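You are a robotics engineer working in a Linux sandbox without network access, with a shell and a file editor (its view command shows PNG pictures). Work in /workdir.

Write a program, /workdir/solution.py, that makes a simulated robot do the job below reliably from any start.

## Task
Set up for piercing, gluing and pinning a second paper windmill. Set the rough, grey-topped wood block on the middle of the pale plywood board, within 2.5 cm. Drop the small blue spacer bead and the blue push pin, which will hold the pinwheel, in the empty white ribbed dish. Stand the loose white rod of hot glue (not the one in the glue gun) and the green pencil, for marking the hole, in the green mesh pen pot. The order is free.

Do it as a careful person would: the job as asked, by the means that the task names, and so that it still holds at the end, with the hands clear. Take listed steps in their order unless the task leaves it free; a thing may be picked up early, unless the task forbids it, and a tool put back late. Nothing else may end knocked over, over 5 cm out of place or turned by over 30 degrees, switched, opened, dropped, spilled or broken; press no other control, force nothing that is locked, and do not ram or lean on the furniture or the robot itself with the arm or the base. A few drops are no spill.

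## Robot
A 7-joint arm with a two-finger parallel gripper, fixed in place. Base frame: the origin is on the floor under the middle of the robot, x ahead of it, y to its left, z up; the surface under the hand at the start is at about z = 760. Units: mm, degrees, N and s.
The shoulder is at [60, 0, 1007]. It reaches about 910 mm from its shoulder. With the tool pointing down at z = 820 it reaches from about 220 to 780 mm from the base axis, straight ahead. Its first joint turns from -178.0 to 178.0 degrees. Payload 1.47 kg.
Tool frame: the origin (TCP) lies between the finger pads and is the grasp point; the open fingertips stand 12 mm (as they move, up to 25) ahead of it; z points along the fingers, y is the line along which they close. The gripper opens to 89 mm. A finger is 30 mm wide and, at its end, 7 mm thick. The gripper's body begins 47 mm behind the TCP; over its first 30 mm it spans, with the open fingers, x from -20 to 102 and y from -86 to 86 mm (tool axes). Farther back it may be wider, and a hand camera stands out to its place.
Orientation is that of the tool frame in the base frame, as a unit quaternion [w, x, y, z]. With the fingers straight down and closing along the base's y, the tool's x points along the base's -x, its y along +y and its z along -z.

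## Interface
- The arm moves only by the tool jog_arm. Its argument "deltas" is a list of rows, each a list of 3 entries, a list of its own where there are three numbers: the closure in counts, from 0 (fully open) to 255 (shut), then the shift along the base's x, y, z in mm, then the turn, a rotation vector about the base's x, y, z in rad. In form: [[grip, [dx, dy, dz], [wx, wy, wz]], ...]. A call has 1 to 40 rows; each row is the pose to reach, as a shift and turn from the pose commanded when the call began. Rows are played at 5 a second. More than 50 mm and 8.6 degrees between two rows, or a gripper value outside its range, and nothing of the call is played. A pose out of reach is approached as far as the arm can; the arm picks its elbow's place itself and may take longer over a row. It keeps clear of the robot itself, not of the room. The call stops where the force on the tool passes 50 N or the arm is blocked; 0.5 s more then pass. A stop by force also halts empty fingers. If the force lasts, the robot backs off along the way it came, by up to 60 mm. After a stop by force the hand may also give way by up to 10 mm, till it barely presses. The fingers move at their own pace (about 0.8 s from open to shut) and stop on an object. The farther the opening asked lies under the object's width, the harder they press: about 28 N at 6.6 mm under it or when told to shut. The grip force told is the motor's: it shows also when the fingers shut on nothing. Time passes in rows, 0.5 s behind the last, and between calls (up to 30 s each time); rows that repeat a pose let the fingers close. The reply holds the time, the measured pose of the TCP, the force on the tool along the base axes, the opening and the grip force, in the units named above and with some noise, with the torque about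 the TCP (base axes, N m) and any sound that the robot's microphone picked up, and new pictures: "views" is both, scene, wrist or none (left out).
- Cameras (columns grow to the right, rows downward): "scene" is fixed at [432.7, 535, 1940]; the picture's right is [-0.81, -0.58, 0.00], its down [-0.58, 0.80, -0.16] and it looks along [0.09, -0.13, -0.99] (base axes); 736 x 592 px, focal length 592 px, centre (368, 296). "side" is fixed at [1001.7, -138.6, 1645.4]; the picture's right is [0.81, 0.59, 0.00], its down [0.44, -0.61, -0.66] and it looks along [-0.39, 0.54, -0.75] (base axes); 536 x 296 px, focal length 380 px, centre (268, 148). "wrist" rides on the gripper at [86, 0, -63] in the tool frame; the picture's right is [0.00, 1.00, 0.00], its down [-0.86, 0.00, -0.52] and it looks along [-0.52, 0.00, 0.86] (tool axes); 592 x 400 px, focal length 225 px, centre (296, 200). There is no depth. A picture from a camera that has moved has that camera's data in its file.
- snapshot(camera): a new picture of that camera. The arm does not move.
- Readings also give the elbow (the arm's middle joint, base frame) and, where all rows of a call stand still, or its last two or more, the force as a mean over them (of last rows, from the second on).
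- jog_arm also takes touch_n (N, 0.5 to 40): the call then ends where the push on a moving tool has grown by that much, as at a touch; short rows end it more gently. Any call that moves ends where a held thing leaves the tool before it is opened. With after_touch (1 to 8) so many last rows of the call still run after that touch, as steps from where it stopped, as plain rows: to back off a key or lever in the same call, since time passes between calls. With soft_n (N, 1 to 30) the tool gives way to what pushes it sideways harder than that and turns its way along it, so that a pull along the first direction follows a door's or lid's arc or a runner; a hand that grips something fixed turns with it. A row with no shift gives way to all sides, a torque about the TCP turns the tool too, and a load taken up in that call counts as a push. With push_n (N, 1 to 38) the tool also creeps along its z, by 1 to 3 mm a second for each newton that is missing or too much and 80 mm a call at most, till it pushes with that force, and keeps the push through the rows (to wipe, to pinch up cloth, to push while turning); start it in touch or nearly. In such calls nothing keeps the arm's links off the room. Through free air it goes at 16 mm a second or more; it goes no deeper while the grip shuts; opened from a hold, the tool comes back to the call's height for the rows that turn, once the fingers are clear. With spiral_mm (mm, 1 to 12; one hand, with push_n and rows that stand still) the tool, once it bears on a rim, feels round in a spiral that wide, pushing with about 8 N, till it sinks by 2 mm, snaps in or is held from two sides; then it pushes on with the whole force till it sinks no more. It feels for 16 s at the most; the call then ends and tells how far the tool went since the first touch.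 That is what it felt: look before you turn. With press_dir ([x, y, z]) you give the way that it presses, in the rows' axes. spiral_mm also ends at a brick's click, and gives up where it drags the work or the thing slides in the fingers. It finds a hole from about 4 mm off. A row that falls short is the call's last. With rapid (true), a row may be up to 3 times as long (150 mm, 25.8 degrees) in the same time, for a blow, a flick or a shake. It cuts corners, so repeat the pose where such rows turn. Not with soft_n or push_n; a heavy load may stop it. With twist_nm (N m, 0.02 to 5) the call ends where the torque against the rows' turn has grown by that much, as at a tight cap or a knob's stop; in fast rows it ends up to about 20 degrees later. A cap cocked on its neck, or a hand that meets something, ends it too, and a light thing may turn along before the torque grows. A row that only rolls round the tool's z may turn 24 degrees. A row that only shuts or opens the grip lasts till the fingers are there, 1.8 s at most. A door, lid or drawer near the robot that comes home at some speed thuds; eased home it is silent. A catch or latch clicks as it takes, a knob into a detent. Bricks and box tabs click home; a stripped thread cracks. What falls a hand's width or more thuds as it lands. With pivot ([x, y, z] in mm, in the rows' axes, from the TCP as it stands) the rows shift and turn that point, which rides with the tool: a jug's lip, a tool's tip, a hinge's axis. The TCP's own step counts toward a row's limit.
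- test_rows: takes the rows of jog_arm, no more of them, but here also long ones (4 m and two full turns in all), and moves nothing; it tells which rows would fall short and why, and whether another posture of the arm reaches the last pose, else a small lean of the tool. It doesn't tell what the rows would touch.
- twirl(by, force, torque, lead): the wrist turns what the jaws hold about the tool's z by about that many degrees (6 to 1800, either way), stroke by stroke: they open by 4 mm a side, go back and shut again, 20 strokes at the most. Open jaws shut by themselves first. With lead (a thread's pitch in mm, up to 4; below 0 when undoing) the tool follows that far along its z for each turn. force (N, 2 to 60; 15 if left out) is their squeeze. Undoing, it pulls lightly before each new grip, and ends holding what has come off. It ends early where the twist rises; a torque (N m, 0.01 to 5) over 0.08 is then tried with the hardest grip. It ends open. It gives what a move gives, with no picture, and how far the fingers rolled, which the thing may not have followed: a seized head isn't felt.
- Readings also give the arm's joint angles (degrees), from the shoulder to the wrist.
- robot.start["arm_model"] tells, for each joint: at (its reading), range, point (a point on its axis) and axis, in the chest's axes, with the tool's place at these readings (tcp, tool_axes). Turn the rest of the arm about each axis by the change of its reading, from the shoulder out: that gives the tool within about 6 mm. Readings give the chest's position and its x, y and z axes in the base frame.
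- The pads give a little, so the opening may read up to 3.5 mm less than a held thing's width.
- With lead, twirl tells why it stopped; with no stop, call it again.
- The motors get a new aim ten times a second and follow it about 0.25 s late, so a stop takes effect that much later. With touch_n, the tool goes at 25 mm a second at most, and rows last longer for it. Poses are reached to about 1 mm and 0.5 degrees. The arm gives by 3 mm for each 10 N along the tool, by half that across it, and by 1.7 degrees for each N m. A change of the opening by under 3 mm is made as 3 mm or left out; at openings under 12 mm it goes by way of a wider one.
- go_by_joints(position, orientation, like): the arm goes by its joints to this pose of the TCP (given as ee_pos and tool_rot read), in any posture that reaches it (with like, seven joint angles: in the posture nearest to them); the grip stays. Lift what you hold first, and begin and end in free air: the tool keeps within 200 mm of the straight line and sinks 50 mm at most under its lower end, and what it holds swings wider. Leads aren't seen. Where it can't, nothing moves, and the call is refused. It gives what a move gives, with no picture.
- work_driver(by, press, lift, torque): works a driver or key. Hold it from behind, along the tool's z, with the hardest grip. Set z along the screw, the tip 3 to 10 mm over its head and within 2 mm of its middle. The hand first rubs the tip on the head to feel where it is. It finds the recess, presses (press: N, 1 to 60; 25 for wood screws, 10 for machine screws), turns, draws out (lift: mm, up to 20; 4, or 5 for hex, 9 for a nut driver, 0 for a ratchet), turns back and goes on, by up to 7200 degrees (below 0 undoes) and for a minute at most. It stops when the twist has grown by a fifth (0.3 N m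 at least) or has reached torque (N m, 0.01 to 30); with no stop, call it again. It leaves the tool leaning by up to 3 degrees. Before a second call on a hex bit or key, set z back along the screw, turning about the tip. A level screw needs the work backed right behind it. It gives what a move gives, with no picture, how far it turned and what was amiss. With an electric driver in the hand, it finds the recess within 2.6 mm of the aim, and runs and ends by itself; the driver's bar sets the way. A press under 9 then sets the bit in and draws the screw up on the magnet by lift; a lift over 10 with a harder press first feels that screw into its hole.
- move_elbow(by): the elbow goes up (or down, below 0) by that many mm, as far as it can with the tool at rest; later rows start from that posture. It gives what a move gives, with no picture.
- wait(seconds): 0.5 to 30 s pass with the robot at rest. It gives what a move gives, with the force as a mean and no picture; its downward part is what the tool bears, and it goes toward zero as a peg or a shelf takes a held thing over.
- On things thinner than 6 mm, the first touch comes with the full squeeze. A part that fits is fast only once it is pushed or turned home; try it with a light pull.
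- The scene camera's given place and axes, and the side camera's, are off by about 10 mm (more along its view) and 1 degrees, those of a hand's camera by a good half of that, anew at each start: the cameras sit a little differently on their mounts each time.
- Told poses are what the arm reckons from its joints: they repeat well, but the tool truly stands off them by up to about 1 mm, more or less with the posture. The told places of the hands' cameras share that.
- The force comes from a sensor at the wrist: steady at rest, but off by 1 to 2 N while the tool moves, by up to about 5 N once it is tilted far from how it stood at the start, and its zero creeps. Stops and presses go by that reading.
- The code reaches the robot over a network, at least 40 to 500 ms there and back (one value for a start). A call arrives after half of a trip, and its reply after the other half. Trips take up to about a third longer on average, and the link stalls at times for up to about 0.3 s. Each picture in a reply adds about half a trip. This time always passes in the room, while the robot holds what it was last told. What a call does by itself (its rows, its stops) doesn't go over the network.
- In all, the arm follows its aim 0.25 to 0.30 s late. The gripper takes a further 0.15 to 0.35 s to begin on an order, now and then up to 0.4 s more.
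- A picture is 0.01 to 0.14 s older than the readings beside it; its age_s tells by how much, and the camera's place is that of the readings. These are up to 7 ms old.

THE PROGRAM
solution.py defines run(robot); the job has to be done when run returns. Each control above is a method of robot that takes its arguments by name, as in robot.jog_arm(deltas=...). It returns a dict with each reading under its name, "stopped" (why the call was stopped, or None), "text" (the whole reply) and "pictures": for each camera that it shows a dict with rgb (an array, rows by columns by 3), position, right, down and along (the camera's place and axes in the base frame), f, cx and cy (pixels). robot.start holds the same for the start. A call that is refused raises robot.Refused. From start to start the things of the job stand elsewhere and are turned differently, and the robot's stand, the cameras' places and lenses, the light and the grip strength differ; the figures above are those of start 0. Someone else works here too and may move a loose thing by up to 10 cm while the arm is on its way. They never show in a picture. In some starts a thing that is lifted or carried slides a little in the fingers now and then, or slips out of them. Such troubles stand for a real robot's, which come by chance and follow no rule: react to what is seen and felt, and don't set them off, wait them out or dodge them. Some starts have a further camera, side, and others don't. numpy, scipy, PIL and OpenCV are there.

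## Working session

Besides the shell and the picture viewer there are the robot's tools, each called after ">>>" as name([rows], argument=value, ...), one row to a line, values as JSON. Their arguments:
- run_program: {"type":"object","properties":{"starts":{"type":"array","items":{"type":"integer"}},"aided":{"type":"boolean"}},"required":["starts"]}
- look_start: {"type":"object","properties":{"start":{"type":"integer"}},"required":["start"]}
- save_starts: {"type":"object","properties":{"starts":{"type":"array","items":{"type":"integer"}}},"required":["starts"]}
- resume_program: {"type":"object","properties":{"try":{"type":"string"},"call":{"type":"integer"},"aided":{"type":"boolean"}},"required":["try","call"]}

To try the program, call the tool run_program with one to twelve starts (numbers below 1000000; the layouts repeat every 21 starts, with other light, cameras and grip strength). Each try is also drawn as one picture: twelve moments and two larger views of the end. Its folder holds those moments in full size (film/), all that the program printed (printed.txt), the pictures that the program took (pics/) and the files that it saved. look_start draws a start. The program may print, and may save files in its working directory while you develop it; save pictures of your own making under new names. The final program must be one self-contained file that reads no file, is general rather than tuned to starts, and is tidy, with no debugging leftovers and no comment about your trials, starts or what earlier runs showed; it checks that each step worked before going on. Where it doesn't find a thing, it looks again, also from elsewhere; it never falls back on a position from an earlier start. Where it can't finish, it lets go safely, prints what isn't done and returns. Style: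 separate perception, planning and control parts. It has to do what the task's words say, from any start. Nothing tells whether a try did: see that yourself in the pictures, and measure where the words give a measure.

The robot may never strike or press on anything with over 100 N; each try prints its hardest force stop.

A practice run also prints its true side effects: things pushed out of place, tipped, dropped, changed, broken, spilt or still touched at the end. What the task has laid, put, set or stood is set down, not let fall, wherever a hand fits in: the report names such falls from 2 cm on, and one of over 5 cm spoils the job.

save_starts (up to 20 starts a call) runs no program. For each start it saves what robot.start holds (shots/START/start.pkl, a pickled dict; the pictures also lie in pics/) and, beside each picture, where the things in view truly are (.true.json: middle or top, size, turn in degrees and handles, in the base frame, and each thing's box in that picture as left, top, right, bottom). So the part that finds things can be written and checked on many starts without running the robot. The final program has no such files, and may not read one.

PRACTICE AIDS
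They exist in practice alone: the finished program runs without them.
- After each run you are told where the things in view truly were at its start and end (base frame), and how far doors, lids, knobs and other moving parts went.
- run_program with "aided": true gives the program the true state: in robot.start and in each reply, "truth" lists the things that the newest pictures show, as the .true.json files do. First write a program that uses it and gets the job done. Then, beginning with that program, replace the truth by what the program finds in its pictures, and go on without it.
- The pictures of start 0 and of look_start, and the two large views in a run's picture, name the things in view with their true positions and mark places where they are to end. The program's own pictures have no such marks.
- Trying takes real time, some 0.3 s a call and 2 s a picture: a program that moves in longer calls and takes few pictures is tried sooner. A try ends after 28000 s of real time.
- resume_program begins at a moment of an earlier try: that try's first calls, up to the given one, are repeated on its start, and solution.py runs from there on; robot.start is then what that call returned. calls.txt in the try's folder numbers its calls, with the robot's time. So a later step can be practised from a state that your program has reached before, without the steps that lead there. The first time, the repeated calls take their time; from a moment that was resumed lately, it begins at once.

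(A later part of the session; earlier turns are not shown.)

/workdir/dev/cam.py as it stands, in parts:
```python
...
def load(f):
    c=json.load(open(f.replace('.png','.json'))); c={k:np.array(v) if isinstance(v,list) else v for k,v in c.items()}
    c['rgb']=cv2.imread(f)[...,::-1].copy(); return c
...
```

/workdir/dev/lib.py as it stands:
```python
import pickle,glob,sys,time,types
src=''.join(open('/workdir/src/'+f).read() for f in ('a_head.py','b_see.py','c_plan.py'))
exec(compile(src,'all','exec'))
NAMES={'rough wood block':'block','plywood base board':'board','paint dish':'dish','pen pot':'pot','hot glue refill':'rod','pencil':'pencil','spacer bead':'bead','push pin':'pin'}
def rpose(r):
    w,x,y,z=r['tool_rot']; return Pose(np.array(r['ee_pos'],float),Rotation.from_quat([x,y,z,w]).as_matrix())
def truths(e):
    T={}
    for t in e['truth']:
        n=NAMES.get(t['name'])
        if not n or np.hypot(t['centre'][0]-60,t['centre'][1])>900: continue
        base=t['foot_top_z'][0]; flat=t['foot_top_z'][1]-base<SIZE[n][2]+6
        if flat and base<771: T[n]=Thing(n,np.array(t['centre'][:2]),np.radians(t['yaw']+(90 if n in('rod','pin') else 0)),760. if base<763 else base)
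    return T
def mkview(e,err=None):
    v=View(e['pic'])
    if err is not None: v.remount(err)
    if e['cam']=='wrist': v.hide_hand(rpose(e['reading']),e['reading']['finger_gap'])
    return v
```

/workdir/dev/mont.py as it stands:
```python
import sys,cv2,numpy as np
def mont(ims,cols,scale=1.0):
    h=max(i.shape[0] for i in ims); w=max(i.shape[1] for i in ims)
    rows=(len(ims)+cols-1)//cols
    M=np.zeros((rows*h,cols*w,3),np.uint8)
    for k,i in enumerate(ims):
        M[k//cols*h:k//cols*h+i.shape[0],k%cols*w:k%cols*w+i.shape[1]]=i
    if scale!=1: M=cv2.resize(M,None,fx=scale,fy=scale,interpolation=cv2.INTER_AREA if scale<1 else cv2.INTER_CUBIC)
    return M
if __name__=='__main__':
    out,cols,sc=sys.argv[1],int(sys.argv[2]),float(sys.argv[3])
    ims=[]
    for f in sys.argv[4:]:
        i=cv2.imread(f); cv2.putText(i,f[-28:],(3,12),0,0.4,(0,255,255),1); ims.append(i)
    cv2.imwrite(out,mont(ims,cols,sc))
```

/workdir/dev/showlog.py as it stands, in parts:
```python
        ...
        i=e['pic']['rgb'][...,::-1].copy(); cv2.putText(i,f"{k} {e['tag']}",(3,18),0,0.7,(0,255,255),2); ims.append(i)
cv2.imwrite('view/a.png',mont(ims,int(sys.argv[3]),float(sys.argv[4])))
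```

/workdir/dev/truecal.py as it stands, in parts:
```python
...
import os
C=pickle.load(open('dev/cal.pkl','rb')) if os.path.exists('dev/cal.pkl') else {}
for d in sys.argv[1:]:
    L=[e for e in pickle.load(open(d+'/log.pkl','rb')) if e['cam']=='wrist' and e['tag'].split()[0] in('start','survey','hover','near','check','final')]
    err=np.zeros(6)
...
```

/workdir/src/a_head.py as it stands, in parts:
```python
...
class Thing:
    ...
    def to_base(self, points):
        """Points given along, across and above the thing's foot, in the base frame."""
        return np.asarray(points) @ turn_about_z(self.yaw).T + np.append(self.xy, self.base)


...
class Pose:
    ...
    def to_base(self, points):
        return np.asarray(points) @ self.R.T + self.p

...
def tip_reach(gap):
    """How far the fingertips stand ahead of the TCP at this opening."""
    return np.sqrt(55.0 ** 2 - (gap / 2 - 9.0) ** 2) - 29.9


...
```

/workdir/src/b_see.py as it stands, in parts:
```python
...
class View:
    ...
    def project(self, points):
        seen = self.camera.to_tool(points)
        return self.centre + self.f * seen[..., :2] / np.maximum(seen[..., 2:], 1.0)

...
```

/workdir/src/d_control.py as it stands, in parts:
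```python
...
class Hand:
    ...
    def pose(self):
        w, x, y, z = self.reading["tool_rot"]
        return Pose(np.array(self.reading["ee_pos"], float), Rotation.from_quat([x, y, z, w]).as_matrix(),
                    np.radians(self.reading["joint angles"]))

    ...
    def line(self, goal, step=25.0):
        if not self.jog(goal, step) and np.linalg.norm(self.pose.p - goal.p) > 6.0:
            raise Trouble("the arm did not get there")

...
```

```bash
cd /workdir; ls src dev runs; wc -l src/*; cat > dev/fing.py <<'E'
from lib import *
from mont import mont
C=pickle.load(open('dev/cal.pkl','rb'))
def edges(gap,P):
    g,t=gap/2,tip_reach(gap)
    hx,th,dt,px,pt,rx,rth,rz=P
    E=[((hx,g+2.8,t+dt),(hx,g+th-0.8,t+dt)),   # plate tip
       ((hx,g+th,t+dt-2),(hx,g+th,t-16)),      # plate back
       ((px-3,g,t+pt),(-px+3,g,t+pt)),         # pad tip
       ((-px,g,t-4),(-px,g,t-34)),             # pad far edge
       ((rx,g+th+2,t+rz),(rx,g+rth-0.8,t+rz)), # rib step
       ((rx,g+rth,t+rz-2),(rx,g+rth,t-34))]
    return np.array(E)
P0=[16,7.5,0,15,-1,6,14,-18]
if __name__=='__main__':
    ims=[]
    for d in ('runs/007_start2','runs/007_start8'):
        L=pickle.load(open(d+'/log.pkl','rb'))
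        for e in [e for e in L if e['tag']=='survey'][1:2]+[e for e in L if e['tag']=='fingers']:
            v=mkview(e,C[d]); pose=rpose(e['reading']); gap=e['reading']['finger_gap']
            E=v.project(pose.to_base(edges(gap,P0)))
            x0=int(E[0,0,0])-45; y0=int(E[0,0,1])-12
            i=e['pic']['rgb'][y0:y0+125,x0:x0+105,::-1]; i=(255*(i/255.)**0.6).astype(np.uint8); i=cv2.resize(i,None,fx=5,fy=5,interpolation=cv2.INTER_CUBIC)
            for a,b in E: cv2.line(i,tuple(((a-[x0,y0]+.5)*5).astype(int).tolist()),tuple(((b-[x0,y0]+.5)*5).astype(int).tolist()),(0,255,0),1)
            ims.append(i)
    cv2.imwrite('view/a.png',mont(ims,3,0.9))
E
python3 dev/fing.py
```

```text
dev:
aided_job.py
cal.pkl
cam.py
colstat.py
kin.py
lib.py
mont.py
showlog.py
summ.py
truecal.py

runs:
003_start0
004_start0
005_start0
006_start13
006_start2
006_start3
006_start5
006_start6
006_start8
007_start13
007_start16
007_start2
007_start3
007_start5
007_start6
007_start8
007_start9

src:
a_head.py
b_see.py
c_plan.py
d_control.py
  142 src/a_head.py
  211 src/b_see.py
  387 src/c_plan.py
   93 src/d_control.py
  833 total
```

View /workdir/view/a.png

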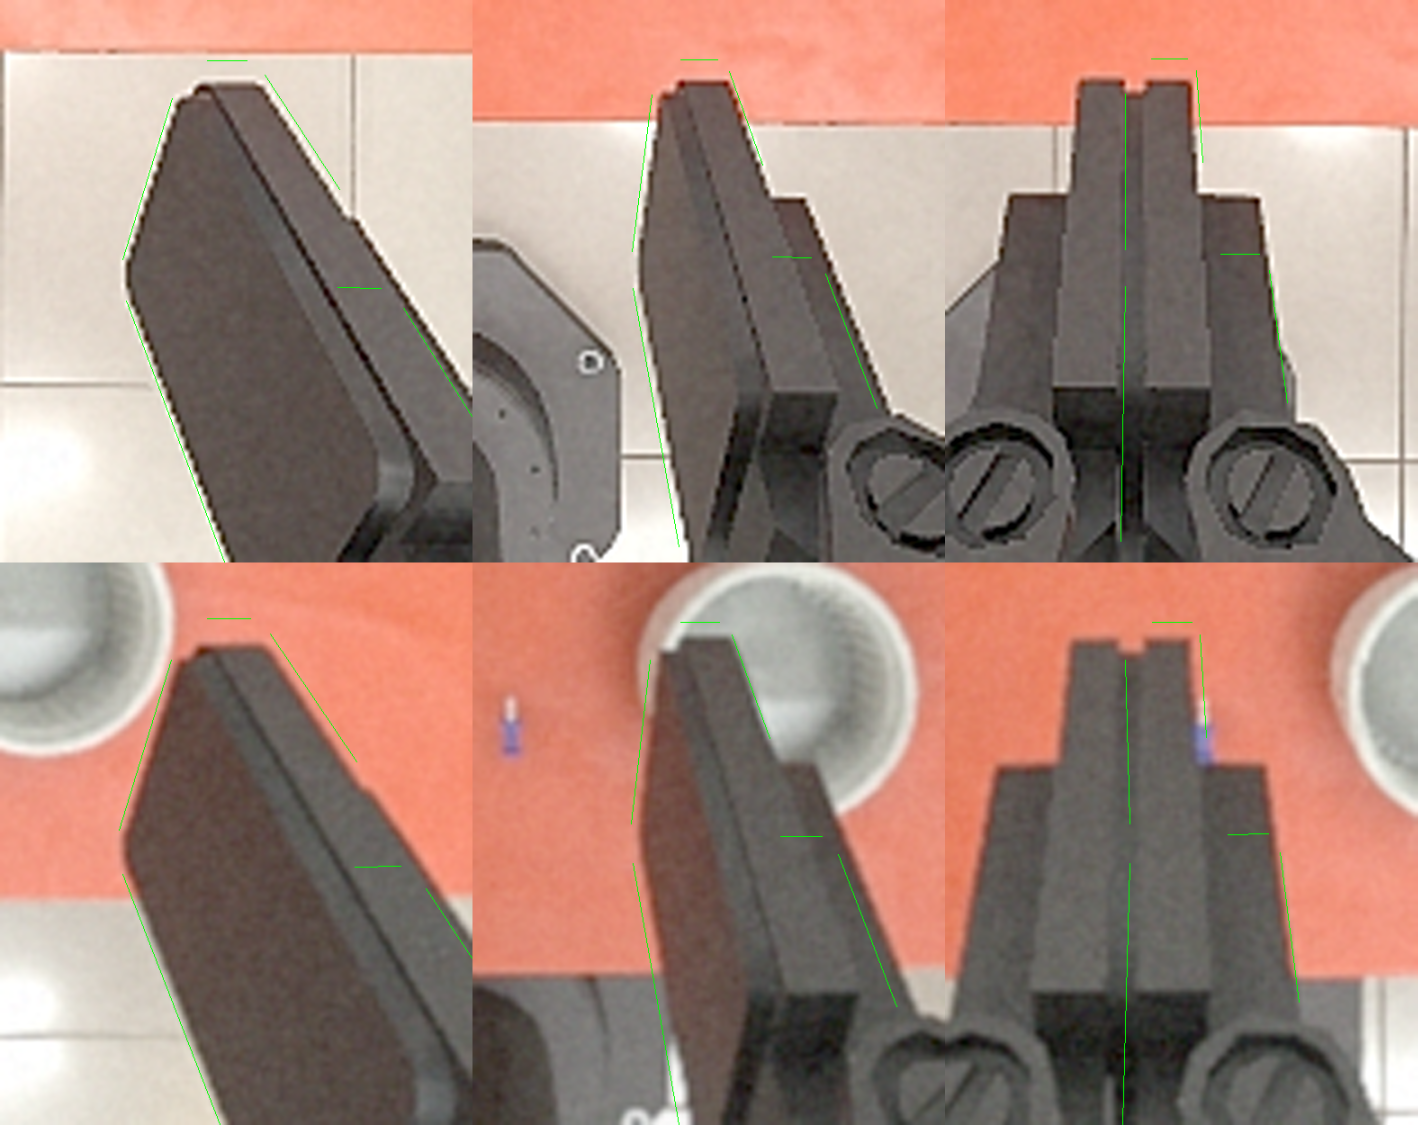

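```bash
cd /workdir; ls; ls src dev runs; cat src/a_head.py src/b_see.py
```

```text
dev
pics
runs
shots
solution.py
src
start0
view
dev:
aided_job.py
cal.pkl
cam.py
colstat.py
fing.py
kin.py
lib.py
mont.py
showlog.py
summ.py
truecal.py

runs:
003_start0
004_start0
005_start0
006_start13
006_start2
006_start3
006_start5
006_start6
006_start8
007_start13
007_start16
007_start2
007_start3
007_start5
007_start6
007_start8
007_start9

src:
a_head.py
b_see.py
c_plan.py
d_control.py
"""Set a craft table up for a second paper windmill.

The wood block goes on the plywood board, the bead and the push pin into the dish, and the
glue rod and the pencil into the pen pot. Lengths are in mm, in the robot's base frame.

Perception  calibrates the hand camera on the fingers and fits the things' outlines.
Planning    chooses grasps, releases and paths that the arm reaches and that stay clear.
Control     moves the hand and reports what it feels.
Job         looks, does one step, checks it, and goes on until nothing is left to do.
"""
from dataclasses import dataclass, field, replace
from itertools import product

import cv2
import numpy as np
from scipy import ndimage
from scipy.optimize import least_squares
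from scipy.spatial.transform import Rotation

# ======================================================================================
# What is known beforehand
# ======================================================================================

TABLE_Z = 760.0
UP = np.array([0.0, 0.0, 1.0])

SIZE = {  # length, width and height of each thing as it rests on the table
    "block": (136.0, 48.0, 45.0),
    "board": (130.0, 90.0, 9.0),
    "dish": (89.0, 89.0, 46.0),
    "pot": (80.0, 80.0, 98.0),
    "rod": (100.0, 7.0, 7.0),
    "pencil": (172.0, 7.5, 7.5),
    "bead": (12.0, 12.0, 6.0),
    "pin": (15.0, 9.0, 9.0),
}
HOLLOW = {"dish": (37.0, 8.0), "pot": (37.0, 4.0)}  # inner radius, height of the floor
GOAL = {"bead": "dish", "pin": "dish", "block": "board", "rod": "pot", "pencil": "pot"}
STICKS = ("rod", "pencil")
TRINKETS = ("bead", "pin")

FULL_GAP = 88.8
PAD_HALF_WIDTH = 15.0
CAMERA_PITCH = np.radians(31.0)  # at this tilt of the tool its camera looks straight down


class Trouble(Exception):
    """A step went wrong; the job lets go, looks again and retries."""


@dataclass
class Thing:
    name: str
    xy: np.ndarray
    yaw: float = 0.0
    base: float = TABLE_Z  # height of its underside
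    score: float = 1.0  # how well it matched the picture
    seen: float = 1.0  # the share of its outline that showed
    slender: float = 1.0  # length over width, of a blue spot
    area: float = 0.0

    @property
    def top(self):
        return self.base + SIZE[self.name][2]

    @property
    def middle(self):
        return np.append(self.xy, (self.base + self.top) / 2)

    def to_base(self, points):
        """Points given along, across and above the thing's foot, in the base frame."""
        return np.asarray(points) @ turn_about_z(self.yaw).T + np.append(self.xy, self.base)


@dataclass
class Pose:
    p: np.ndarray
    R: np.ndarray
    q: np.ndarray = None  # joint angles that reach it

    def shifted(self, by):
        return Pose(self.p + by, self.R, self.q)

    def to_base(self, points):
        return np.asarray(points) @ self.R.T + self.p

    def to_tool(self, points):
        return (np.asarray(points) - self.p) @ self.R


def heading(angle):
    return np.array([np.cos(angle), np.sin(angle), 0.0])


def wrap(angle, period=2 * np.pi):
    return (angle + period / 2) % period - period / 2


def turn_about_z(angle):
    c, s = np.cos(angle), np.sin(angle)
    return np.array([[c, -s, 0.0], [s, c, 0.0], [0.0, 0.0, 1.0]])


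def turn_between(start, end):
    return Rotation.from_matrix(end @ start.T).as_rotvec()


def tool_axes(azimuth, tilt=0.0):
    """Fingers down, the camera on the azimuth's side; a tilt points the fingers that way."""
    x = heading(azimuth) * np.cos(tilt) + UP * np.sin(tilt)
    z = heading(azimuth) * np.sin(tilt) - UP * np.cos(tilt)
    return np.column_stack([x, np.cross(z, x), z])


def tip_reach(gap):
    """How far the fingertips stand ahead of the TCP at this opening."""
    return np.sqrt(55.0 ** 2 - (gap / 2 - 9.0) ** 2) - 29.9


def grid(*axes):
    return np.stack(np.meshgrid(*axes, indexing="ij"), -1).reshape(-1, len(axes))


def box_points(x, y, z, step):
    """Points on the faces of a box that is given by its three ranges."""
    axes = [np.linspace(a, b, int(np.ceil(abs(b - a) / step)) + 1) for a, b in (x, y, z)]
    points = grid(*axes)
    return points[np.any([np.isin(points[:, k], r) for k, r in enumerate((x, y, z))], axis=0)]


def finger_boxes(gap):
    """The moving parts of the gripper as boxes in the tool frame."""
    g, t = gap / 2, tip_reach(gap)
    half = [((-15.5, 15.5), (g, g + 8), (t - 40, t)),
            ((-9, 9), (g + 8, g + 16), (t - 40, t - 14)),
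            ((-16, 16), (g, g + 21), (t - 56, t - 37)),
            ((-17, 17), (10, g + 21), (-55, t - 50)),
            ((-10, 10), (g + 16, g + 35), (t - 70, t - 48)),
            ((-10, 10), (30, max(g + 42, 62)), (-95, t - 62))]
    return half + [(x, (-y[1], -y[0]), z) for x, y, z in half]


# ======================================================================================
# Perception
# ======================================================================================

CAMERA_PLACE = np.array([86.0, 0.0, -63.0])  # the hand camera in the tool frame, roughly
COLOUR = {"pot": "green", "dish": "bare", "block": "grey", "board": "tan", "rod": "white", "pencil": "green"}
SURE = {"pot": 0.3, "dish": 0.45, "block": 0.4, "board": 0.45, "rod": 0.4, "pencil": 0.3}
PAINTED = {"pencil": 136.0, "rod": 100.0}  # the length over which a stick has its colour


def ramp(value, nought, one):
    return np.clip((value - nought) / (one - nought), 0, 1)


def colour_maps(rgb):
    """How much each pixel looks like the red cloth and like each of the things."""
    r, g, b = cv2.GaussianBlur(rgb.astype(np.float32), (0, 0), 0.6).transpose(2, 0, 1)
    warm, yellow = (r - g) / (r + g + 20), (g - b) / (g + b + 20)
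    light = np.median(r[warm > 0.3]) if (warm > 0.3).any() else 220.0
    neutral = ramp(yellow, 0.14, 0.06)
    return {"warm": warm,
            "dark": ramp(np.maximum(r, g), 0.75 * light, 0.2 * light),
            "bare": ramp(warm, 0.33, 0.12),
            "grey": ramp(warm, 0.2, 0.06) * neutral * ramp(g, 0.15 * light, 0.3 * light),
            "tan": ramp(warm, 0.28, 0.1) * ramp(yellow, 0.04, 0.09) * ramp(warm, -0.1, -0.03),
            "white": ramp(warm, 0.3, 0.06) * neutral * ramp(b, 0.3 * light, 0.55 * light),
            "green": ramp(warm, 0.24, -0.02) * ramp(yellow, 0.04, 0.13) * ramp(r, 0.85 * light, 0.62 * light),
            "blue": -yellow}


class View:
    """A picture, with the camera's place and what can't be seen in it."""

    def __init__(self, picture):
        self.maps = colour_maps(picture["rgb"])
        self.shape = picture["rgb"].shape[:2]
        self.f, self.centre = picture["f"], np.array([picture["cx"], picture["cy"]]) - 0.5
        axes = np.column_stack([picture[k] for k in ("right", "down", "along")])
        self.camera = Pose(np.array(picture["position"], float), Rotation.from_matrix(axes).as_matrix())
        self.hidden = np.zeros(self.shape, bool)

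    def remount(self, error):
        """Corrects the camera's place by a shift and a turn in its own axes."""
        told = self.camera
        self.camera = Pose(told.to_base(error[:3]), told.R @ Rotation.from_rotvec(error[3:]).as_matrix())

    def project(self, points):
        seen = self.camera.to_tool(points)
        return self.centre + self.f * seen[..., :2] / np.maximum(seen[..., 2:], 1.0)

    def on_plane(self, pixels, z):
        """Where the pixels' rays meet a level; far off for those that point away from it."""
        flat = (np.asarray(pixels) - self.centre) / self.f
        rays = np.concatenate([flat, np.ones_like(flat[..., :1])], -1) @ self.camera.R.T
        return self.camera.p + rays * (z - self.camera.p[2]) / np.minimum(rays[..., 2:], -1e-3)

    def silhouette(self, points, margin=3):
        """The pixels that the convex hull of some points covers."""
        mask = np.zeros(self.shape, np.uint8)
        points = points[self.camera.to_tool(points)[:, 2] > 10.0]
        if len(points):
            hull = cv2.convexHull(np.round(self.project(points)).astype(np.int32))
            cv2.fillConvexPoly(mask, hull, 1)
            cv2.polylines(mask, [hull], True, 1, 2 * margin + 1)
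        return mask > 0

    def hide_hand(self, pose, gap, load=()):
        for box in finger_boxes(gap) + [((-20, 20), (-52, 52), (-77, -47))]:
            self.hidden |= self.silhouette(pose.to_base(grid(*box)), 2)
        if len(load):
            self.hidden |= self.silhouette(pose.to_base(load), 13)

    def layer(self, colour, behind=()):
        """A colour map, NaN where the hand or one of the given things is in the way."""
        hidden = self.hidden.copy()
        for thing in behind:
            hidden |= self.silhouette(hull_points(thing))
        return np.where(hidden, np.nan, self.maps[colour]).astype(np.float32)

    def sample(self, layer, points):
        u, v = np.moveaxis(self.project(points), -1, 0)
        return ndimage.map_coordinates(layer, [v, u], order=1, cval=np.nan)

    def from_above(self, layer, xs, ys, z):
        """The layer as a map of that level, indexed by x and then y."""
        return self.sample(layer, grid(xs, ys, [z])).reshape(len(xs), len(ys))


def mean_seen(values, axis=-1):
    seen = ~np.isnan(values)
    return np.where(seen, values, 0).sum(axis) / np.maximum(seen.sum(axis), 1)


def hull_points(thing, grow=0.0):
    length, width, height = np.add(SIZE[thing.name], (2 * grow, 2 * grow, 0))
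    if thing.name in HOLLOW:
        ring = np.array([heading(a) for a in np.linspace(0, 2 * np.pi, 24)]) * width / 2
        return thing.to_base(np.vstack([ring, ring + UP * height]))
    return thing.to_base(grid((-length / 2, length / 2), (-width / 2, width / 2), (0, height)))


def outline(name):
    """A thing's edges in its own frame: points, outward normals, how deep its colour goes
    behind them, and the height of the edge that shows where that side faces the camera."""
    length, width, height = SIZE[name]
    if name in HOLLOW:
        ring = np.array([heading(a) for a in np.arange(40) * np.pi / 20])
        edges = {"dish": [(44.5, 1, 10.0, 44.0, 0.0)],
                 "pot": [(40.5, 1, 2.0, 95.0, 95.0), (36.5, -1, 2.0, 95.0, 95.0), (40.0, 1, 10.0, 4.0, 4.0)]}
        parts = [(ring * radius + UP * z, ring * sense, np.full(40, depth), np.full(40, facing))
                 for radius, sense, depth, z, facing in edges[name]]
        return [np.concatenate(part) for part in zip(*parts)]
    length = PAINTED.get(name, length)
    z = height / 2 if name in STICKS else height
    along, across = np.linspace(-0.45, 0.45, 16) * length, np.linspace(-0.4, 0.4, 7) * width
    sides = [grid(along, [s * width / 2], [z]) for s in (1, -1)]
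    ends = [grid([s * length / 2], across * (0.3 if name in STICKS else 1), [z]) for s in (1, -1)]
    normals = np.repeat([[0, 1, 0], [0, -1, 0], [1, 0, 0], [-1, 0, 0]], (16, 16, 7, 7), axis=0)
    depth = np.where(normals[:, 0] == 0, min(width / 2, 10.0), 10.0)
    return np.vstack(sides + ends), normals, depth, np.full(len(depth), 2.0 if name == "board" else z)


OUTLINE = {name: outline(name) for name in COLOUR}


def edge_contrast(view, layer, thing, guesses, reach):
    """For each guess (x, y, yaw) and outline point: the colour inside less that outside."""
    points, normals, depth, facing_z = OUTLINE[thing.name]
    turn = np.exp(1j * guesses[:, 2:])
    at = (points[:, 0] + 1j * points[:, 1]) * turn + guesses[:, :1] + 1j * guesses[:, 1:2]
    out = (normals[:, 0] + 1j * normals[:, 1]) * turn
    facing = ((complex(*view.camera.p[:2]) - at) * out.conj()).real > 0
    z = thing.base + np.where(facing, facing_z, points[:, 2])
    if thing.name == "dish":
        at = at - out * facing * DISH_TAPER
    inside, outside = (view.sample(layer, np.stack([w.real, w.imag, z], -1))
                       for w in (at - out * np.minimum(reach, depth), at + out * reach))
    return inside - outside


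DISH_TAPER = 3.0


def fit_outline(view, layer, thing, least_seen=0.5):
    """Settles a thing's outline on the picture; the score is NaN where too little of it shows."""
    best = np.append(thing.xy, thing.yaw)
    pixel = np.linalg.norm(view.camera.p - thing.middle) / view.f
    lever = SIZE[thing.name][0] / 2
    for step, count in ((3.0, 4), (1.2, 2), (0.5, 2), (0.2, 2)):
        offsets = np.arange(-count, count + 1) * step
        moves = grid(offsets, offsets, [0.0] if thing.name in HOLLOW else offsets)
        guesses = best + moves / (1, 1, lever)
        contrast = sum(edge_contrast(view, layer, thing, guesses, max(step, pixel) * k) for k in (0.8, 1.8)) / 2
        best = guesses[np.argmax(mean_seen(contrast) - 1e-4 * np.linalg.norm(moves, axis=1))]
    contrast = edge_contrast(view, layer, thing, best[None], 1.5 + 1.5 * pixel)[0]
    seen = np.mean(~np.isnan(contrast))
    score = float(mean_seen(contrast))
    if thing.name in STICKS:
        score = min(score, *mean_seen(contrast[:32].reshape(2, 16)), 0.2 + mean_seen(contrast[32:]))
    return replace(thing, xy=best[:2], yaw=best[2], score=score if seen >= least_seen else np.nan, seen=seen)


def proposals(view, layer, name, allowed, count=4):
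    """The places where a thing's flat shape matches the picture best."""
    length, width, height = SIZE[name]
    length, cell = PAINTED.get(name, length), 2.5 if name in STICKS else 4.0
    xs, ys = (np.arange(-600, 600, cell) + c for c in view.camera.p[:2])
    plan = view.from_above(layer, xs, ys, TABLE_Z + (4.0 if name == "pot" or name in STICKS else height))
    open_to = allowed(grid(xs, ys)).reshape(plan.shape) & ~np.isnan(plan)
    if not open_to.any():
        return []
    pad = int((np.hypot(length, width) / 2 + 10) / cell)
    rows, columns = (slice(max(k.min() - pad, 0), k.max() + pad) for k in np.nonzero(open_to))
    xs, ys, plan, open_to = xs[rows], ys[columns], np.nan_to_num(plan[rows, columns]), open_to[rows, columns]
    span = np.arange(-pad, pad + 1) * cell
    yaws = [0.0] if name in HOLLOW else np.radians(np.arange(0, 180, 4 if name in STICKS else 10))
    replies = []
    for yaw in yaws:
        u, v = np.abs(grid(span, span) @ turn_about_z(yaw)[:2, :2]).T
        edge = np.hypot(u, v) - width / 2 if name in HOLLOW else np.maximum(u - length / 2, v - width / 2)
        body, rim = edge < 0, (edge > 1) & (edge < 9)
        kernel = (body / body.sum() - rim / rim.sum()).reshape(len(span), -1)
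        replies.append(cv2.filter2D(plan, -1, kernel.astype(np.float32), borderType=cv2.BORDER_CONSTANT))
    reply = np.where(open_to, np.max(replies, 0), 0)
    peaks = np.argwhere((reply == ndimage.maximum_filter(reply, int(50 / cell))) & (reply > 0.12))
    return [Thing(name, np.array([xs[i], ys[j]]), yaws[np.argmax([r[i, j] for r in replies])])
            for i, j in sorted(peaks, key=lambda ij: -reply[tuple(ij)])[:count]]


def blue_spots(view, z, behind=()):
    """Small blue blobs, as things lying at that level with their area in mm^2."""
    blue = view.layer("blue", behind)
    labels, _ = ndimage.label(np.nan_to_num(blue) > 0.06)
    cut = set(labels[ndimage.binary_dilation(np.isnan(blue), iterations=1, border_value=1)])
    spots = []
    for label, (rows, columns) in ndimage.value_indices(labels, ignore_value=0).items():
        weight = blue[rows, columns]
        if label in cut or len(rows) < 3 or weight.max() < 0.13:
            continue
        pixels = np.column_stack([columns, rows])
        xy = view.on_plane(pixels, z + 4.0)[:, :2]
        middle = np.average(xy, axis=0, weights=weight)
        steps = view.on_plane(pixels.mean(0) + [[0, 0], [1, 0], [0, 1]], z + 4.0)[:, :2]
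        area = len(rows) * abs(np.linalg.det(steps[1:] - steps[0]))
        spread, axes = np.linalg.eigh(np.cov(xy.T, aweights=weight) + 0.5 * np.eye(2))
        if 20 < area < 450:
            spots.append(Thing("bead", middle, np.arctan2(axes[1, 1], axes[0, 1]), z, float(weight.max()),
                               slender=np.sqrt(spread[1] / spread[0]), area=area))
    return spots
```

```bash
cd /workdir; cat src/c_plan.py
```

```text
# ======================================================================================
# Planning
# ======================================================================================

class Arm:
    """Kinematics of the arm, for many postures at once."""

    LEVER = 300.0  # mm that count as much as one radian
    ELBOW_MIN = np.radians(31.0)  # the elbow is straight at about 23 degrees

    def __init__(self, start):
        model, chest = start["arm_model"], np.array(start["chest position"])
        self.zero = np.radians(model["at"])
        self.points = np.array(model["point"]) + chest
        self.axes = np.array(model["axis"]) / np.linalg.norm(model["axis"], axis=1)[:, None]
        self.tcp = np.array(model["tcp"]) + chest
        self.tool = Rotation.from_matrix(np.array(model["tool_axes"]).T).as_matrix()
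        self.shoulder = self.points[0]
        self.low, self.high = (np.radians(model["range"]) + np.radians([8, -8])).T
        self.low[3] = self.ELBOW_MIN

    def bearing(self, xy):
        return np.arctan2(xy[1] - self.shoulder[1], xy[0] - self.shoulder[0])

    def forward(self, q):
        """Tool places and axes, and the joints' places and axes, for the rows of q."""
        R, t = np.tile(np.eye(3), (len(q), 1, 1)), np.zeros((len(q), 3))
        places, axes = [], []
        for point, axis, angle in zip(self.points, self.axes, (q - self.zero).T):
            places.append(R @ point + t)
            axes.append(R @ axis)
            R = R @ Rotation.from_rotvec(np.outer(angle, axis)).as_matrix()
            t = places[-1] - R @ point
        return R @ self.tcp + t, R @ self.tool, np.stack(places, 1), np.stack(axes, 1)

    def inverse(self, p, R, q, rounds=45):
        """Postures near q, with the elbow up, for the poses; and which of them get there."""
        for _ in range(rounds):
            at, turned, places, axes = self.forward(q)
            miss = np.hstack([p - at, self.LEVER * Rotation.from_matrix(
                R @ turned.transpose(0, 2, 1)).as_rotvec()])
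            J = np.concatenate([np.cross(axes, at[:, None] - places), self.LEVER * axes], 2)
            back = J @ np.linalg.inv(J.transpose(0, 2, 1) @ J + 60.0 * np.eye(6))
            pull = -0.15 * q * np.eye(7)[2]
            step = pull + np.einsum("nij,nj->ni", back, miss - np.einsum("nij,ni->nj", J, pull))
            step *= np.minimum(1.0, 0.3 / (np.abs(step).max(1, keepdims=True) + 1e-9))
            q = np.clip(q + step, self.low, self.high)
        return q, np.linalg.norm(miss, axis=1) < 1.0

    def strain(self, q):
        """A cost that grows near the joints' ends and in awkward postures."""
        room = np.degrees(np.minimum(q - self.low, self.high - q))
        angle = np.degrees(q)
        return ((np.clip(1 - room / 25, 0, 1) ** 2).sum(1) * 2 + np.abs(angle[:, 2]) / 60
                + np.clip(10 - angle[:, 5], 0, None) / 60 + np.abs(angle[:, 4]) / 300
                + np.abs(angle[:, 6]) / 500)

    def solve(self, poses):
        """Gives each pose its easiest posture; returns the strains, infinite if out of reach."""
        p, R = np.array([x.p for x in poses]), np.array([x.R for x in poses])
        least = np.full(len(poses), np.inf)
        for roll in (0.0, -1.2, 1.2):
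            q = np.tile([0.0, 0.4, 0.0, 1.6, roll, 0.9, 0.0], (len(poses), 1))
            q[:, 0] = self.bearing((p - 200 * R[:, :, 2]).T)
            off = self.forward(q)[1].transpose(0, 2, 1) @ R
            q[:, 6] = np.arctan2(off[:, 1, 0] - off[:, 0, 1], off[:, 0, 0] + off[:, 1, 1])
            q, reached = self.inverse(p, R, np.clip(q, self.low, self.high))
            strain = np.where(reached, self.strain(q), np.inf)
            for k in np.flatnonzero(strain < least):
                least[k], poses[k].q = strain[k], q[k]
        return least

    def follow(self, poses, seeds):
        """As solve, but in postures next to the seeds."""
        q, reached = self.inverse(np.array([x.p for x in poses]), np.array([x.R for x in poses]),
                                  np.array(seeds), 25)
        for pose, angles in zip(poses, q):
            pose.q = angles
        return np.where(reached, self.strain(q), np.inf)


BODY = np.vstack([box_points(*box, 12.0) for box in (
    ((-20, 20), (-52, 52), (-77, -47)),
    ((-38, 38), (-54, 54), (-150, -77)),
    ((68, 103), (-18, 18), (-92, -46)),  # the camera
    ((38, 75), (-6, 6), (-125, -85)),  # its bracket
    ((-82, -30), (-23, 23), (-125, -68)))])  # the box opposite
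WRIST_RADIUS = 56.0


def hand_points(gap):
    boxes = finger_boxes(gap)
    return np.vstack([BODY] + [box_points(*box, 4.5 if box[2][1] > -5 else 9.0) for box in boxes])


def outside_distance(*excess):
    """Signed distance from a shape, given by how far a point exceeds each of its bounds."""
    excess = np.array(excess)
    return np.linalg.norm(np.maximum(excess, 0), axis=0) + np.minimum(excess.max(0), 0)


def segment_distance(points, a, b):
    along = np.clip((points - a) @ (b - a) / ((b - a) @ (b - a)), 0, 1)
    return np.linalg.norm(points - a - along[..., None] * (b - a), axis=-1)


def thing_distance(thing, points):
    length, width, _ = SIZE[thing.name]
    offset, above = points[:, :2] - thing.xy, points[:, 2] - thing.top
    if thing.name in HOLLOW:
        inner, floor = HOLLOW[thing.name]
        radius = np.hypot(*offset.T)
        wall = outside_distance(np.maximum(radius - width / 2, inner - radius), above)
        return np.minimum(wall, outside_distance(radius - width / 2, points[:, 2] - thing.base - floor))
    along, across = np.abs(offset @ turn_about_z(thing.yaw)[:2, :2]).T
    return outside_distance(along - length / 2, across - width / 2, above)


class Room:
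    """What the hand has to stay clear of, but for the things named in ignore."""

    FAR = 60.0

    def __init__(self, world, ignore=()):
        self.things = [t for name, t in world.things.items() if name not in ignore]
        self.standing = [ends for name, ends in world.standing.items() if name not in ignore]
        self.clutter = world.clutter

    def distance(self, points):
        least = np.minimum(self.clutter.distance(points), self.FAR + WRIST_RADIUS)
        middle = points[:, :2].mean(0)
        spread = np.linalg.norm(points[:, :2] - middle, axis=1).max()
        for thing in self.things:
            if np.linalg.norm(thing.xy - middle) < spread + SIZE[thing.name][0] / 2 + self.FAR:
                least = np.minimum(least, thing_distance(thing, points))
        for foot, head in self.standing:
            least = np.minimum(least, segment_distance(points, foot, head) - 4.0)
        return least

    def clearance(self, poses, shape):
        """The least room between a shape (tool frame) at the poses and anything on the table."""
        points = np.vstack([pose.to_base(shape) for pose in poses])
        ceiling = max([TABLE_Z + 60] + [t.top for t in self.things] + [h[2] for _, h in self.standing])
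        points = points[points[:, 2] < ceiling + self.FAR]
        return min(self.distance(points).min(), self.FAR) if len(points) else self.FAR

    def wrist_clearance(self, arm, q):
        """The same for the arm's last links, which also have to miss the table."""
        p, R, places, _ = arm.forward(np.array(q))
        balls = np.vstack([places[:, 5], places[:, 6], p - 190 * R[:, :, 2],
                           0.75 * places[:, 5] + 0.25 * places[:, 3]])
        return np.minimum(self.distance(balls), balls[:, 2] - TABLE_Z).min() - WRIST_RADIUS


def crowding(clearance, wanted):
    """A cost that is nil from the wanted clearance on, and prohibitive at none."""
    return np.inf if clearance < 1.0 else 8.0 * max(0.0, 1 - clearance / wanted) ** 2


@dataclass
class Move:
    """A straight way in from a hover pose to the pose where the fingers shut or open."""
    pose: Pose
    hover: Pose
    gap: float
    cost: float
    tilt: float = 0.0
    load: np.ndarray = field(default_factory=lambda: np.zeros((0, 3)))  # the thing, in tool axes

    def sweep(self):
        return [self.pose.shifted((self.hover.p - self.pose.p) * s) for s in (0, 0.1, 0.25, 0.5, 0.75, 1)]


def table_grasp(point, azimuth, tilt, pad_x, gap, cost, height=0.0):
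    """The fingertips' lowest corner at height, their edge at pad_x right over the point."""
    R = tool_axes(azimuth, tilt)
    p = np.append(point, 0.0) - R @ [pad_x, 0.0, tip_reach(gap)]
    p[2] = TABLE_Z + height + PAD_HALF_WIDTH * abs(np.sin(tilt)) + tip_reach(gap) * np.cos(tilt)
    back = UP - R[:, 2]
    hover = Pose(p + 95.0 * back / np.linalg.norm(back), R)
    return Move(Pose(p, R), hover, gap, cost, tilt)


def trinket_grasps(thing):
    """Across the pin's head; any way round on the bead. Upright wherever the arm allows."""
    for turn, (tilt, pad_x, cost), gap in product(
            range(0, 360, 15),
            ((0, 0, 0), (0, -7, 0.8), (0, 7, 0.8), (10, -7, 1), (20, -9, 2), (32, -11, 3.5)), (30.0, 21.0)):
        askew = abs(np.sin(np.radians(turn))) if thing.name == "pin" else 0.0
        yield table_grasp(thing.xy, thing.yaw + np.radians(turn), np.radians(tilt), pad_x, gap,
                          cost + 6 * askew + (30 - gap) / 9, thing.base - TABLE_Z)


def stick_grasps(thing):
    """Best near the upper end to be, with the fingers leaning toward the foot to be."""
    spots = {"rod": ((85, 0), (78, 1.5), (50, 3), (15, 3)),
             "pencil": ((122, 0), (135, 0.4), (150, 1.2), (110, 1), (86, 3), (50, 3), (22, 3.5))}
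    half = SIZE[thing.name][0] / 2
    for flip, tilt, (from_foot, cost), (gap, skew) in product(
            (0, np.pi), (30, 22, 38, 14, 0), spots[thing.name], ((26.0, 0), (18.0, 0), (36.0, 28), (36.0, -28))):
        point = thing.xy + heading(thing.yaw + flip)[:2] * (half - from_foot)
        azimuth = thing.yaw + flip + np.radians(skew)
        move = table_grasp(point, azimuth, np.radians(tilt), -PAD_HALF_WIDTH if tilt else 0.0, gap,
                           cost + abs(tilt - 30) / 10 + abs(26 - gap) / 8 + abs(skew) / 5, thing.base - TABLE_Z)
        spine = np.outer(np.linspace(from_foot, from_foot - 2 * half, 30), heading(azimuth))
        move.load = move.pose.to_tool(np.append(point, thing.middle[2]) + spine)
        yield move


def block_grasps(thing):
    """Across its width, near its middle; leaning sideways only where nothing else reaches."""
    length, width, height = SIZE["block"]
    outline = box_points((-length / 2, length / 2), (-width / 2, width / 2), (-height / 2, height / 2), 12)
    for flip, tilt, shift, (gap, lean) in product(
            (0, np.pi), (0, 10, 20, 30, 38, -10), (0, -15, 15, -30),
            ((76.0, 0), (60.0, 0), (80.0, 14), (80.0, -14))):
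        azimuth = thing.yaw + flip
        upright = tool_axes(azimuth, np.radians(tilt))
        R = Rotation.from_rotvec(heading(azimuth) * np.radians(lean)).as_matrix() @ upright
        grip = heading(azimuth) * shift + UP * 6.0 - upright[:, 2] * 6.0
        p, back = thing.middle + grip + UP * abs(lean) / 3, UP - R[:, 2]
        yield Move(Pose(p, R), Pose(p + 115.0 * back / np.linalg.norm(back), R), gap,
                   abs(tilt) / 10 + abs(shift) / 12 + abs(76 - gap) / 14 + abs(lean) / 2, np.radians(tilt),
                   (outline @ turn_about_z(azimuth).T - grip) @ upright)


def grasps(thing):
    if thing.name in TRINKETS:
        return list(trinket_grasps(thing))
    return list(stick_grasps(thing) if thing.name in STICKS else block_grasps(thing))


def dish_releases(dish, grasp, world):
    """The fingertips a little over the dish's floor, near its middle."""
    floor = dish.base + HOLLOW["dish"][1]
    for turn, tilt, height in product(range(0, 360, 20), (0, 10, 20, 30), (11, 18, 26)):
        R = tool_axes(np.radians(turn), np.radians(tilt))
        tips = np.append(dish.xy, floor + height) + heading(np.radians(turn)) * tilt * 0.3
        p = tips - R[:, 2] * tip_reach(12.0)
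        swing = np.linalg.norm(turn_between(grasp.pose.R, R))
        yield Move(Pose(p, R), Pose(p + UP * (52.0 - height), R), 21.0,
                   tilt / 12 + (height - 11) / 8 + 0.5 * swing, np.radians(tilt), grasp.load)


def board_releases(board, grasp, world):
    """The block level on the board's middle, and along it where the arm allows."""
    for turn in range(0, 360, 15):
        R = tool_axes(board.yaw + np.radians(turn), grasp.tilt)
        block = grasp.load @ R.T
        p = np.append(board.xy, board.top) - np.append(block[:, :2].mean(0), block[:, 2].min())
        swing = np.linalg.norm(turn_between(grasp.pose.R, R))
        yield Move(Pose(p, R), Pose(p + UP * 35.0, R), 68.0,
                   0.8 * abs(np.sin(np.radians(turn))) + 0.1 * swing, grasp.tilt, grasp.load)


def pot_releases(pot, grasp, world):
    """The stick's foot on the pot's floor, its head leaning to the wall beyond the fingers."""
    inner, floor = HOLLOW["pot"]
    foot, head = grasp.load[0], grasp.load[-1]
    length = np.linalg.norm(head - foot)
    slant = np.arctan2((foot - head)[2], (foot - head)[0])
    inside = min(length, SIZE["pot"][2] - floor)
    sides = (0, -14, 14) if world.standing else (0,)
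    heights = (0,) if length > 1.3 * inside else (0, 6, 12)
    for turn, lean, out, side, height in product(range(0, 360, 20), (12, 18, 25), (25, 20, 14), sides, heights):
        way, lean = heading(np.radians(turn)), np.radians(lean)
        tilt = np.pi / 2 - slant - lean
        R = tool_axes(np.radians(turn) + np.pi, -tilt)
        back = out - inside * np.tan(lean)
        spot = np.append(pot.xy, pot.base + floor + height) + way * back + np.cross(UP, way) * side
        final_lean = np.degrees(np.arctan2(inner - 4 - back, inside))
        p = spot - R @ foot
        if np.hypot(max(out, -back), side) < inner - 8 and p[2] > pot.top - 10:
            yield Move(Pose(p, R), Pose(p + UP * (SIZE["pot"][2] + 18.0 - height), R), 19.0,
                       final_lean / 15 + height / 8 + np.degrees(tilt) / 40, tilt, grasp.load)


RELEASES = {"dish": dish_releases, "board": board_releases, "pot": pot_releases}


class Planner:
    def __init__(self, arm, world):
        self.arm, self.world = arm, world

    def rank(self, moves, room, wanted, gaps=(), carried=False, keep=12):
        """The cheapest of the moves that the arm reaches and that stay clear, best first."""
        strain = self.arm.solve([m.pose for m in moves])
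        moves = [replace(m, cost=m.cost + s) for m, s in zip(moves, strain) if s < np.inf]
        if not moves:
            return []
        strain = self.arm.follow([m.hover for m in moves], [m.pose.q for m in moves])
        shapes, ranked = {}, []
        for cost, k in sorted((m.cost + s / 2, k) for k, (m, s) in enumerate(zip(moves, strain))):
            if cost == np.inf or (len(ranked) >= keep and cost > ranked[keep - 1].cost):
                break
            move = moves[k]
            if move.gap not in shapes:
                shapes[move.gap] = np.vstack([hand_points(g) for g in (move.gap, *gaps)])
            sweep = move.sweep()
            cost += crowding(room.clearance(sweep, shapes[move.gap]), wanted)
            cost += crowding(room.wrist_clearance(self.arm, [move.pose.q, move.hover.q]), 25.0)
            if carried and len(move.load) and cost < np.inf:
                lifted = [pose.shifted(UP * 12.0) for pose in sweep]
                cost += crowding(room.clearance(lifted, move.load) + 2.0, 12.0) / 2
            if cost < np.inf:
                ranked = sorted(ranked + [replace(move, cost=cost)], key=lambda m: m.cost)
        return ranked[:keep]

    def releases(self, name, grasp, near=None):
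        """Ways to let go of a held thing at its goal; those like the pose near are preferred."""
        goal = self.world.things[GOAL[name]]
        moves = list(RELEASES[goal.name](goal, grasp, self.world))
        for move in moves if near else ():
            move.cost += 2.0 * np.linalg.norm(turn_between(near.R, move.pose.R))
        return self.rank(moves, Room(self.world, [name]), 8.0, carried=True, keep=1)

    def grasp(self, name, near=None, avoid=()):
        """The best grasp from which the thing can also be delivered, or None."""
        moves = grasps(self.world.things[name])
        for move in moves:
            if near:
                move.cost += 1.5 * np.linalg.norm(turn_between(near.R, move.pose.R))
            move.cost += sum(np.linalg.norm(turn_between(R, move.pose.R)) < 0.1 for R in avoid)
        best, delivery = None, {}
        for move in self.rank(moves, Room(self.world, [name]), 12.0, keep=60 if name == "block" else 6):
            if best and move.cost + min(delivery.values()) - 1.0 > best.cost:
                break
            kind = 0 if name in TRINKETS else (round(move.tilt, 2), *np.round(move.load.mean(0) / 10))
            if kind not in delivery:
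                delivery[kind] = min([m.cost for m in self.releases(name, move)], default=np.inf)
            if move.cost + delivery[kind] < (best.cost if best else np.inf):
                best = replace(move, cost=move.cost + delivery[kind])
        return best

    def within_reach(self, poses, seeds):
        """Draws the poses toward the shoulder as far as the arm needs."""
        for _ in range(12):
            short = np.isinf(self.arm.follow(poses, seeds))
            if not short.any():
                return True
            for pose in (pose for pose, out in zip(poses, short) if out):
                pose.p = pose.p - 18.0 * heading(self.arm.bearing(pose.p))
        return False

    def route(self, start, goal, gap, load=(), ignore=()):
        """Short hops from start to goal, as low as what stands on the table allows."""
        room = Room(self.world, ignore)
        shape = np.vstack([hand_points(gap), np.reshape(load, (-1, 3))])
        margin = min(18.0, room.clearance([start, goal], shape) - 4.0)
        floor = min(pose.to_base(shape)[:, 2].min() for pose in (start, goal)) - 12.0
        hops = int(np.ceil(max(np.abs(goal.q - start.q).max() / 0.75,
                               np.linalg.norm(goal.p - start.p) / 220.0, 1)))
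        for rise in (0, 25, 50, 80, 110, 150, 200, 260):
            shares = np.linspace(0, 1, hops + 1)[slice(None) if rise else slice(1, -1)]
            seeds = start.q + np.outer(shares, goal.q - start.q)
            level = min(start.p[2], goal.p[2]) + rise
            path = [Pose(start.p + s * (goal.p - start.p), R)
                    for s, R in zip(shares, self.arm.forward(seeds)[1] if len(seeds) else ())]
            for pose in path:
                pose.p[2] = max(pose.p[2], level)
            if path and not self.within_reach(path, seeds):
                continue
            path = [start] + path + [goal]
            q = np.vstack([np.linspace(a.q, b.q, 9) for a, b in zip(path, path[1:])])
            passed = [Pose(p, R) for p, R in zip(*self.arm.forward(q)[:2])]
            if (min(pose.to_base(shape)[:, 2].min() for pose in passed) > min(floor, TABLE_Z + 40)
                    and room.clearance(passed, shape) > margin and room.wrist_clearance(self.arm, q) > 0):
                return [b for a, b in zip(path, path[1:]) if b is goal or np.abs(b.q - a.q).max() > 0.02]
        raise Trouble("no clear way there")

    def outlook(self, xy, height, azimuth=None):
        """A pose from which the camera looks down on a point from about that height."""
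        bearing = self.arm.bearing(xy)
        poses, costs = [], []
        for turn, pitch, nearer in product((0, -0.5, 0.5, -1.2, 1.2), (0, 0.2, -0.2, -0.4), (0, 50, 110)):
            R = tool_axes((bearing if azimuth is None else azimuth) + turn, CAMERA_PITCH + pitch)
            camera = np.append(xy, TABLE_Z + height) - heading(bearing) * nearer
            poses.append(Pose(camera - R @ CAMERA_PLACE, R))
            costs.append(abs(turn) + 3 * abs(pitch) + nearer / 40)
        costs = np.array(costs) + self.arm.solve(poses)
        room, shape = Room(self.world), hand_points(FULL_GAP)
        for k in np.argsort(costs):
            if costs[k] < np.inf and room.clearance([poses[k]], shape) > 20:
                return poses[k]
        raise Trouble("no place to look from")
```

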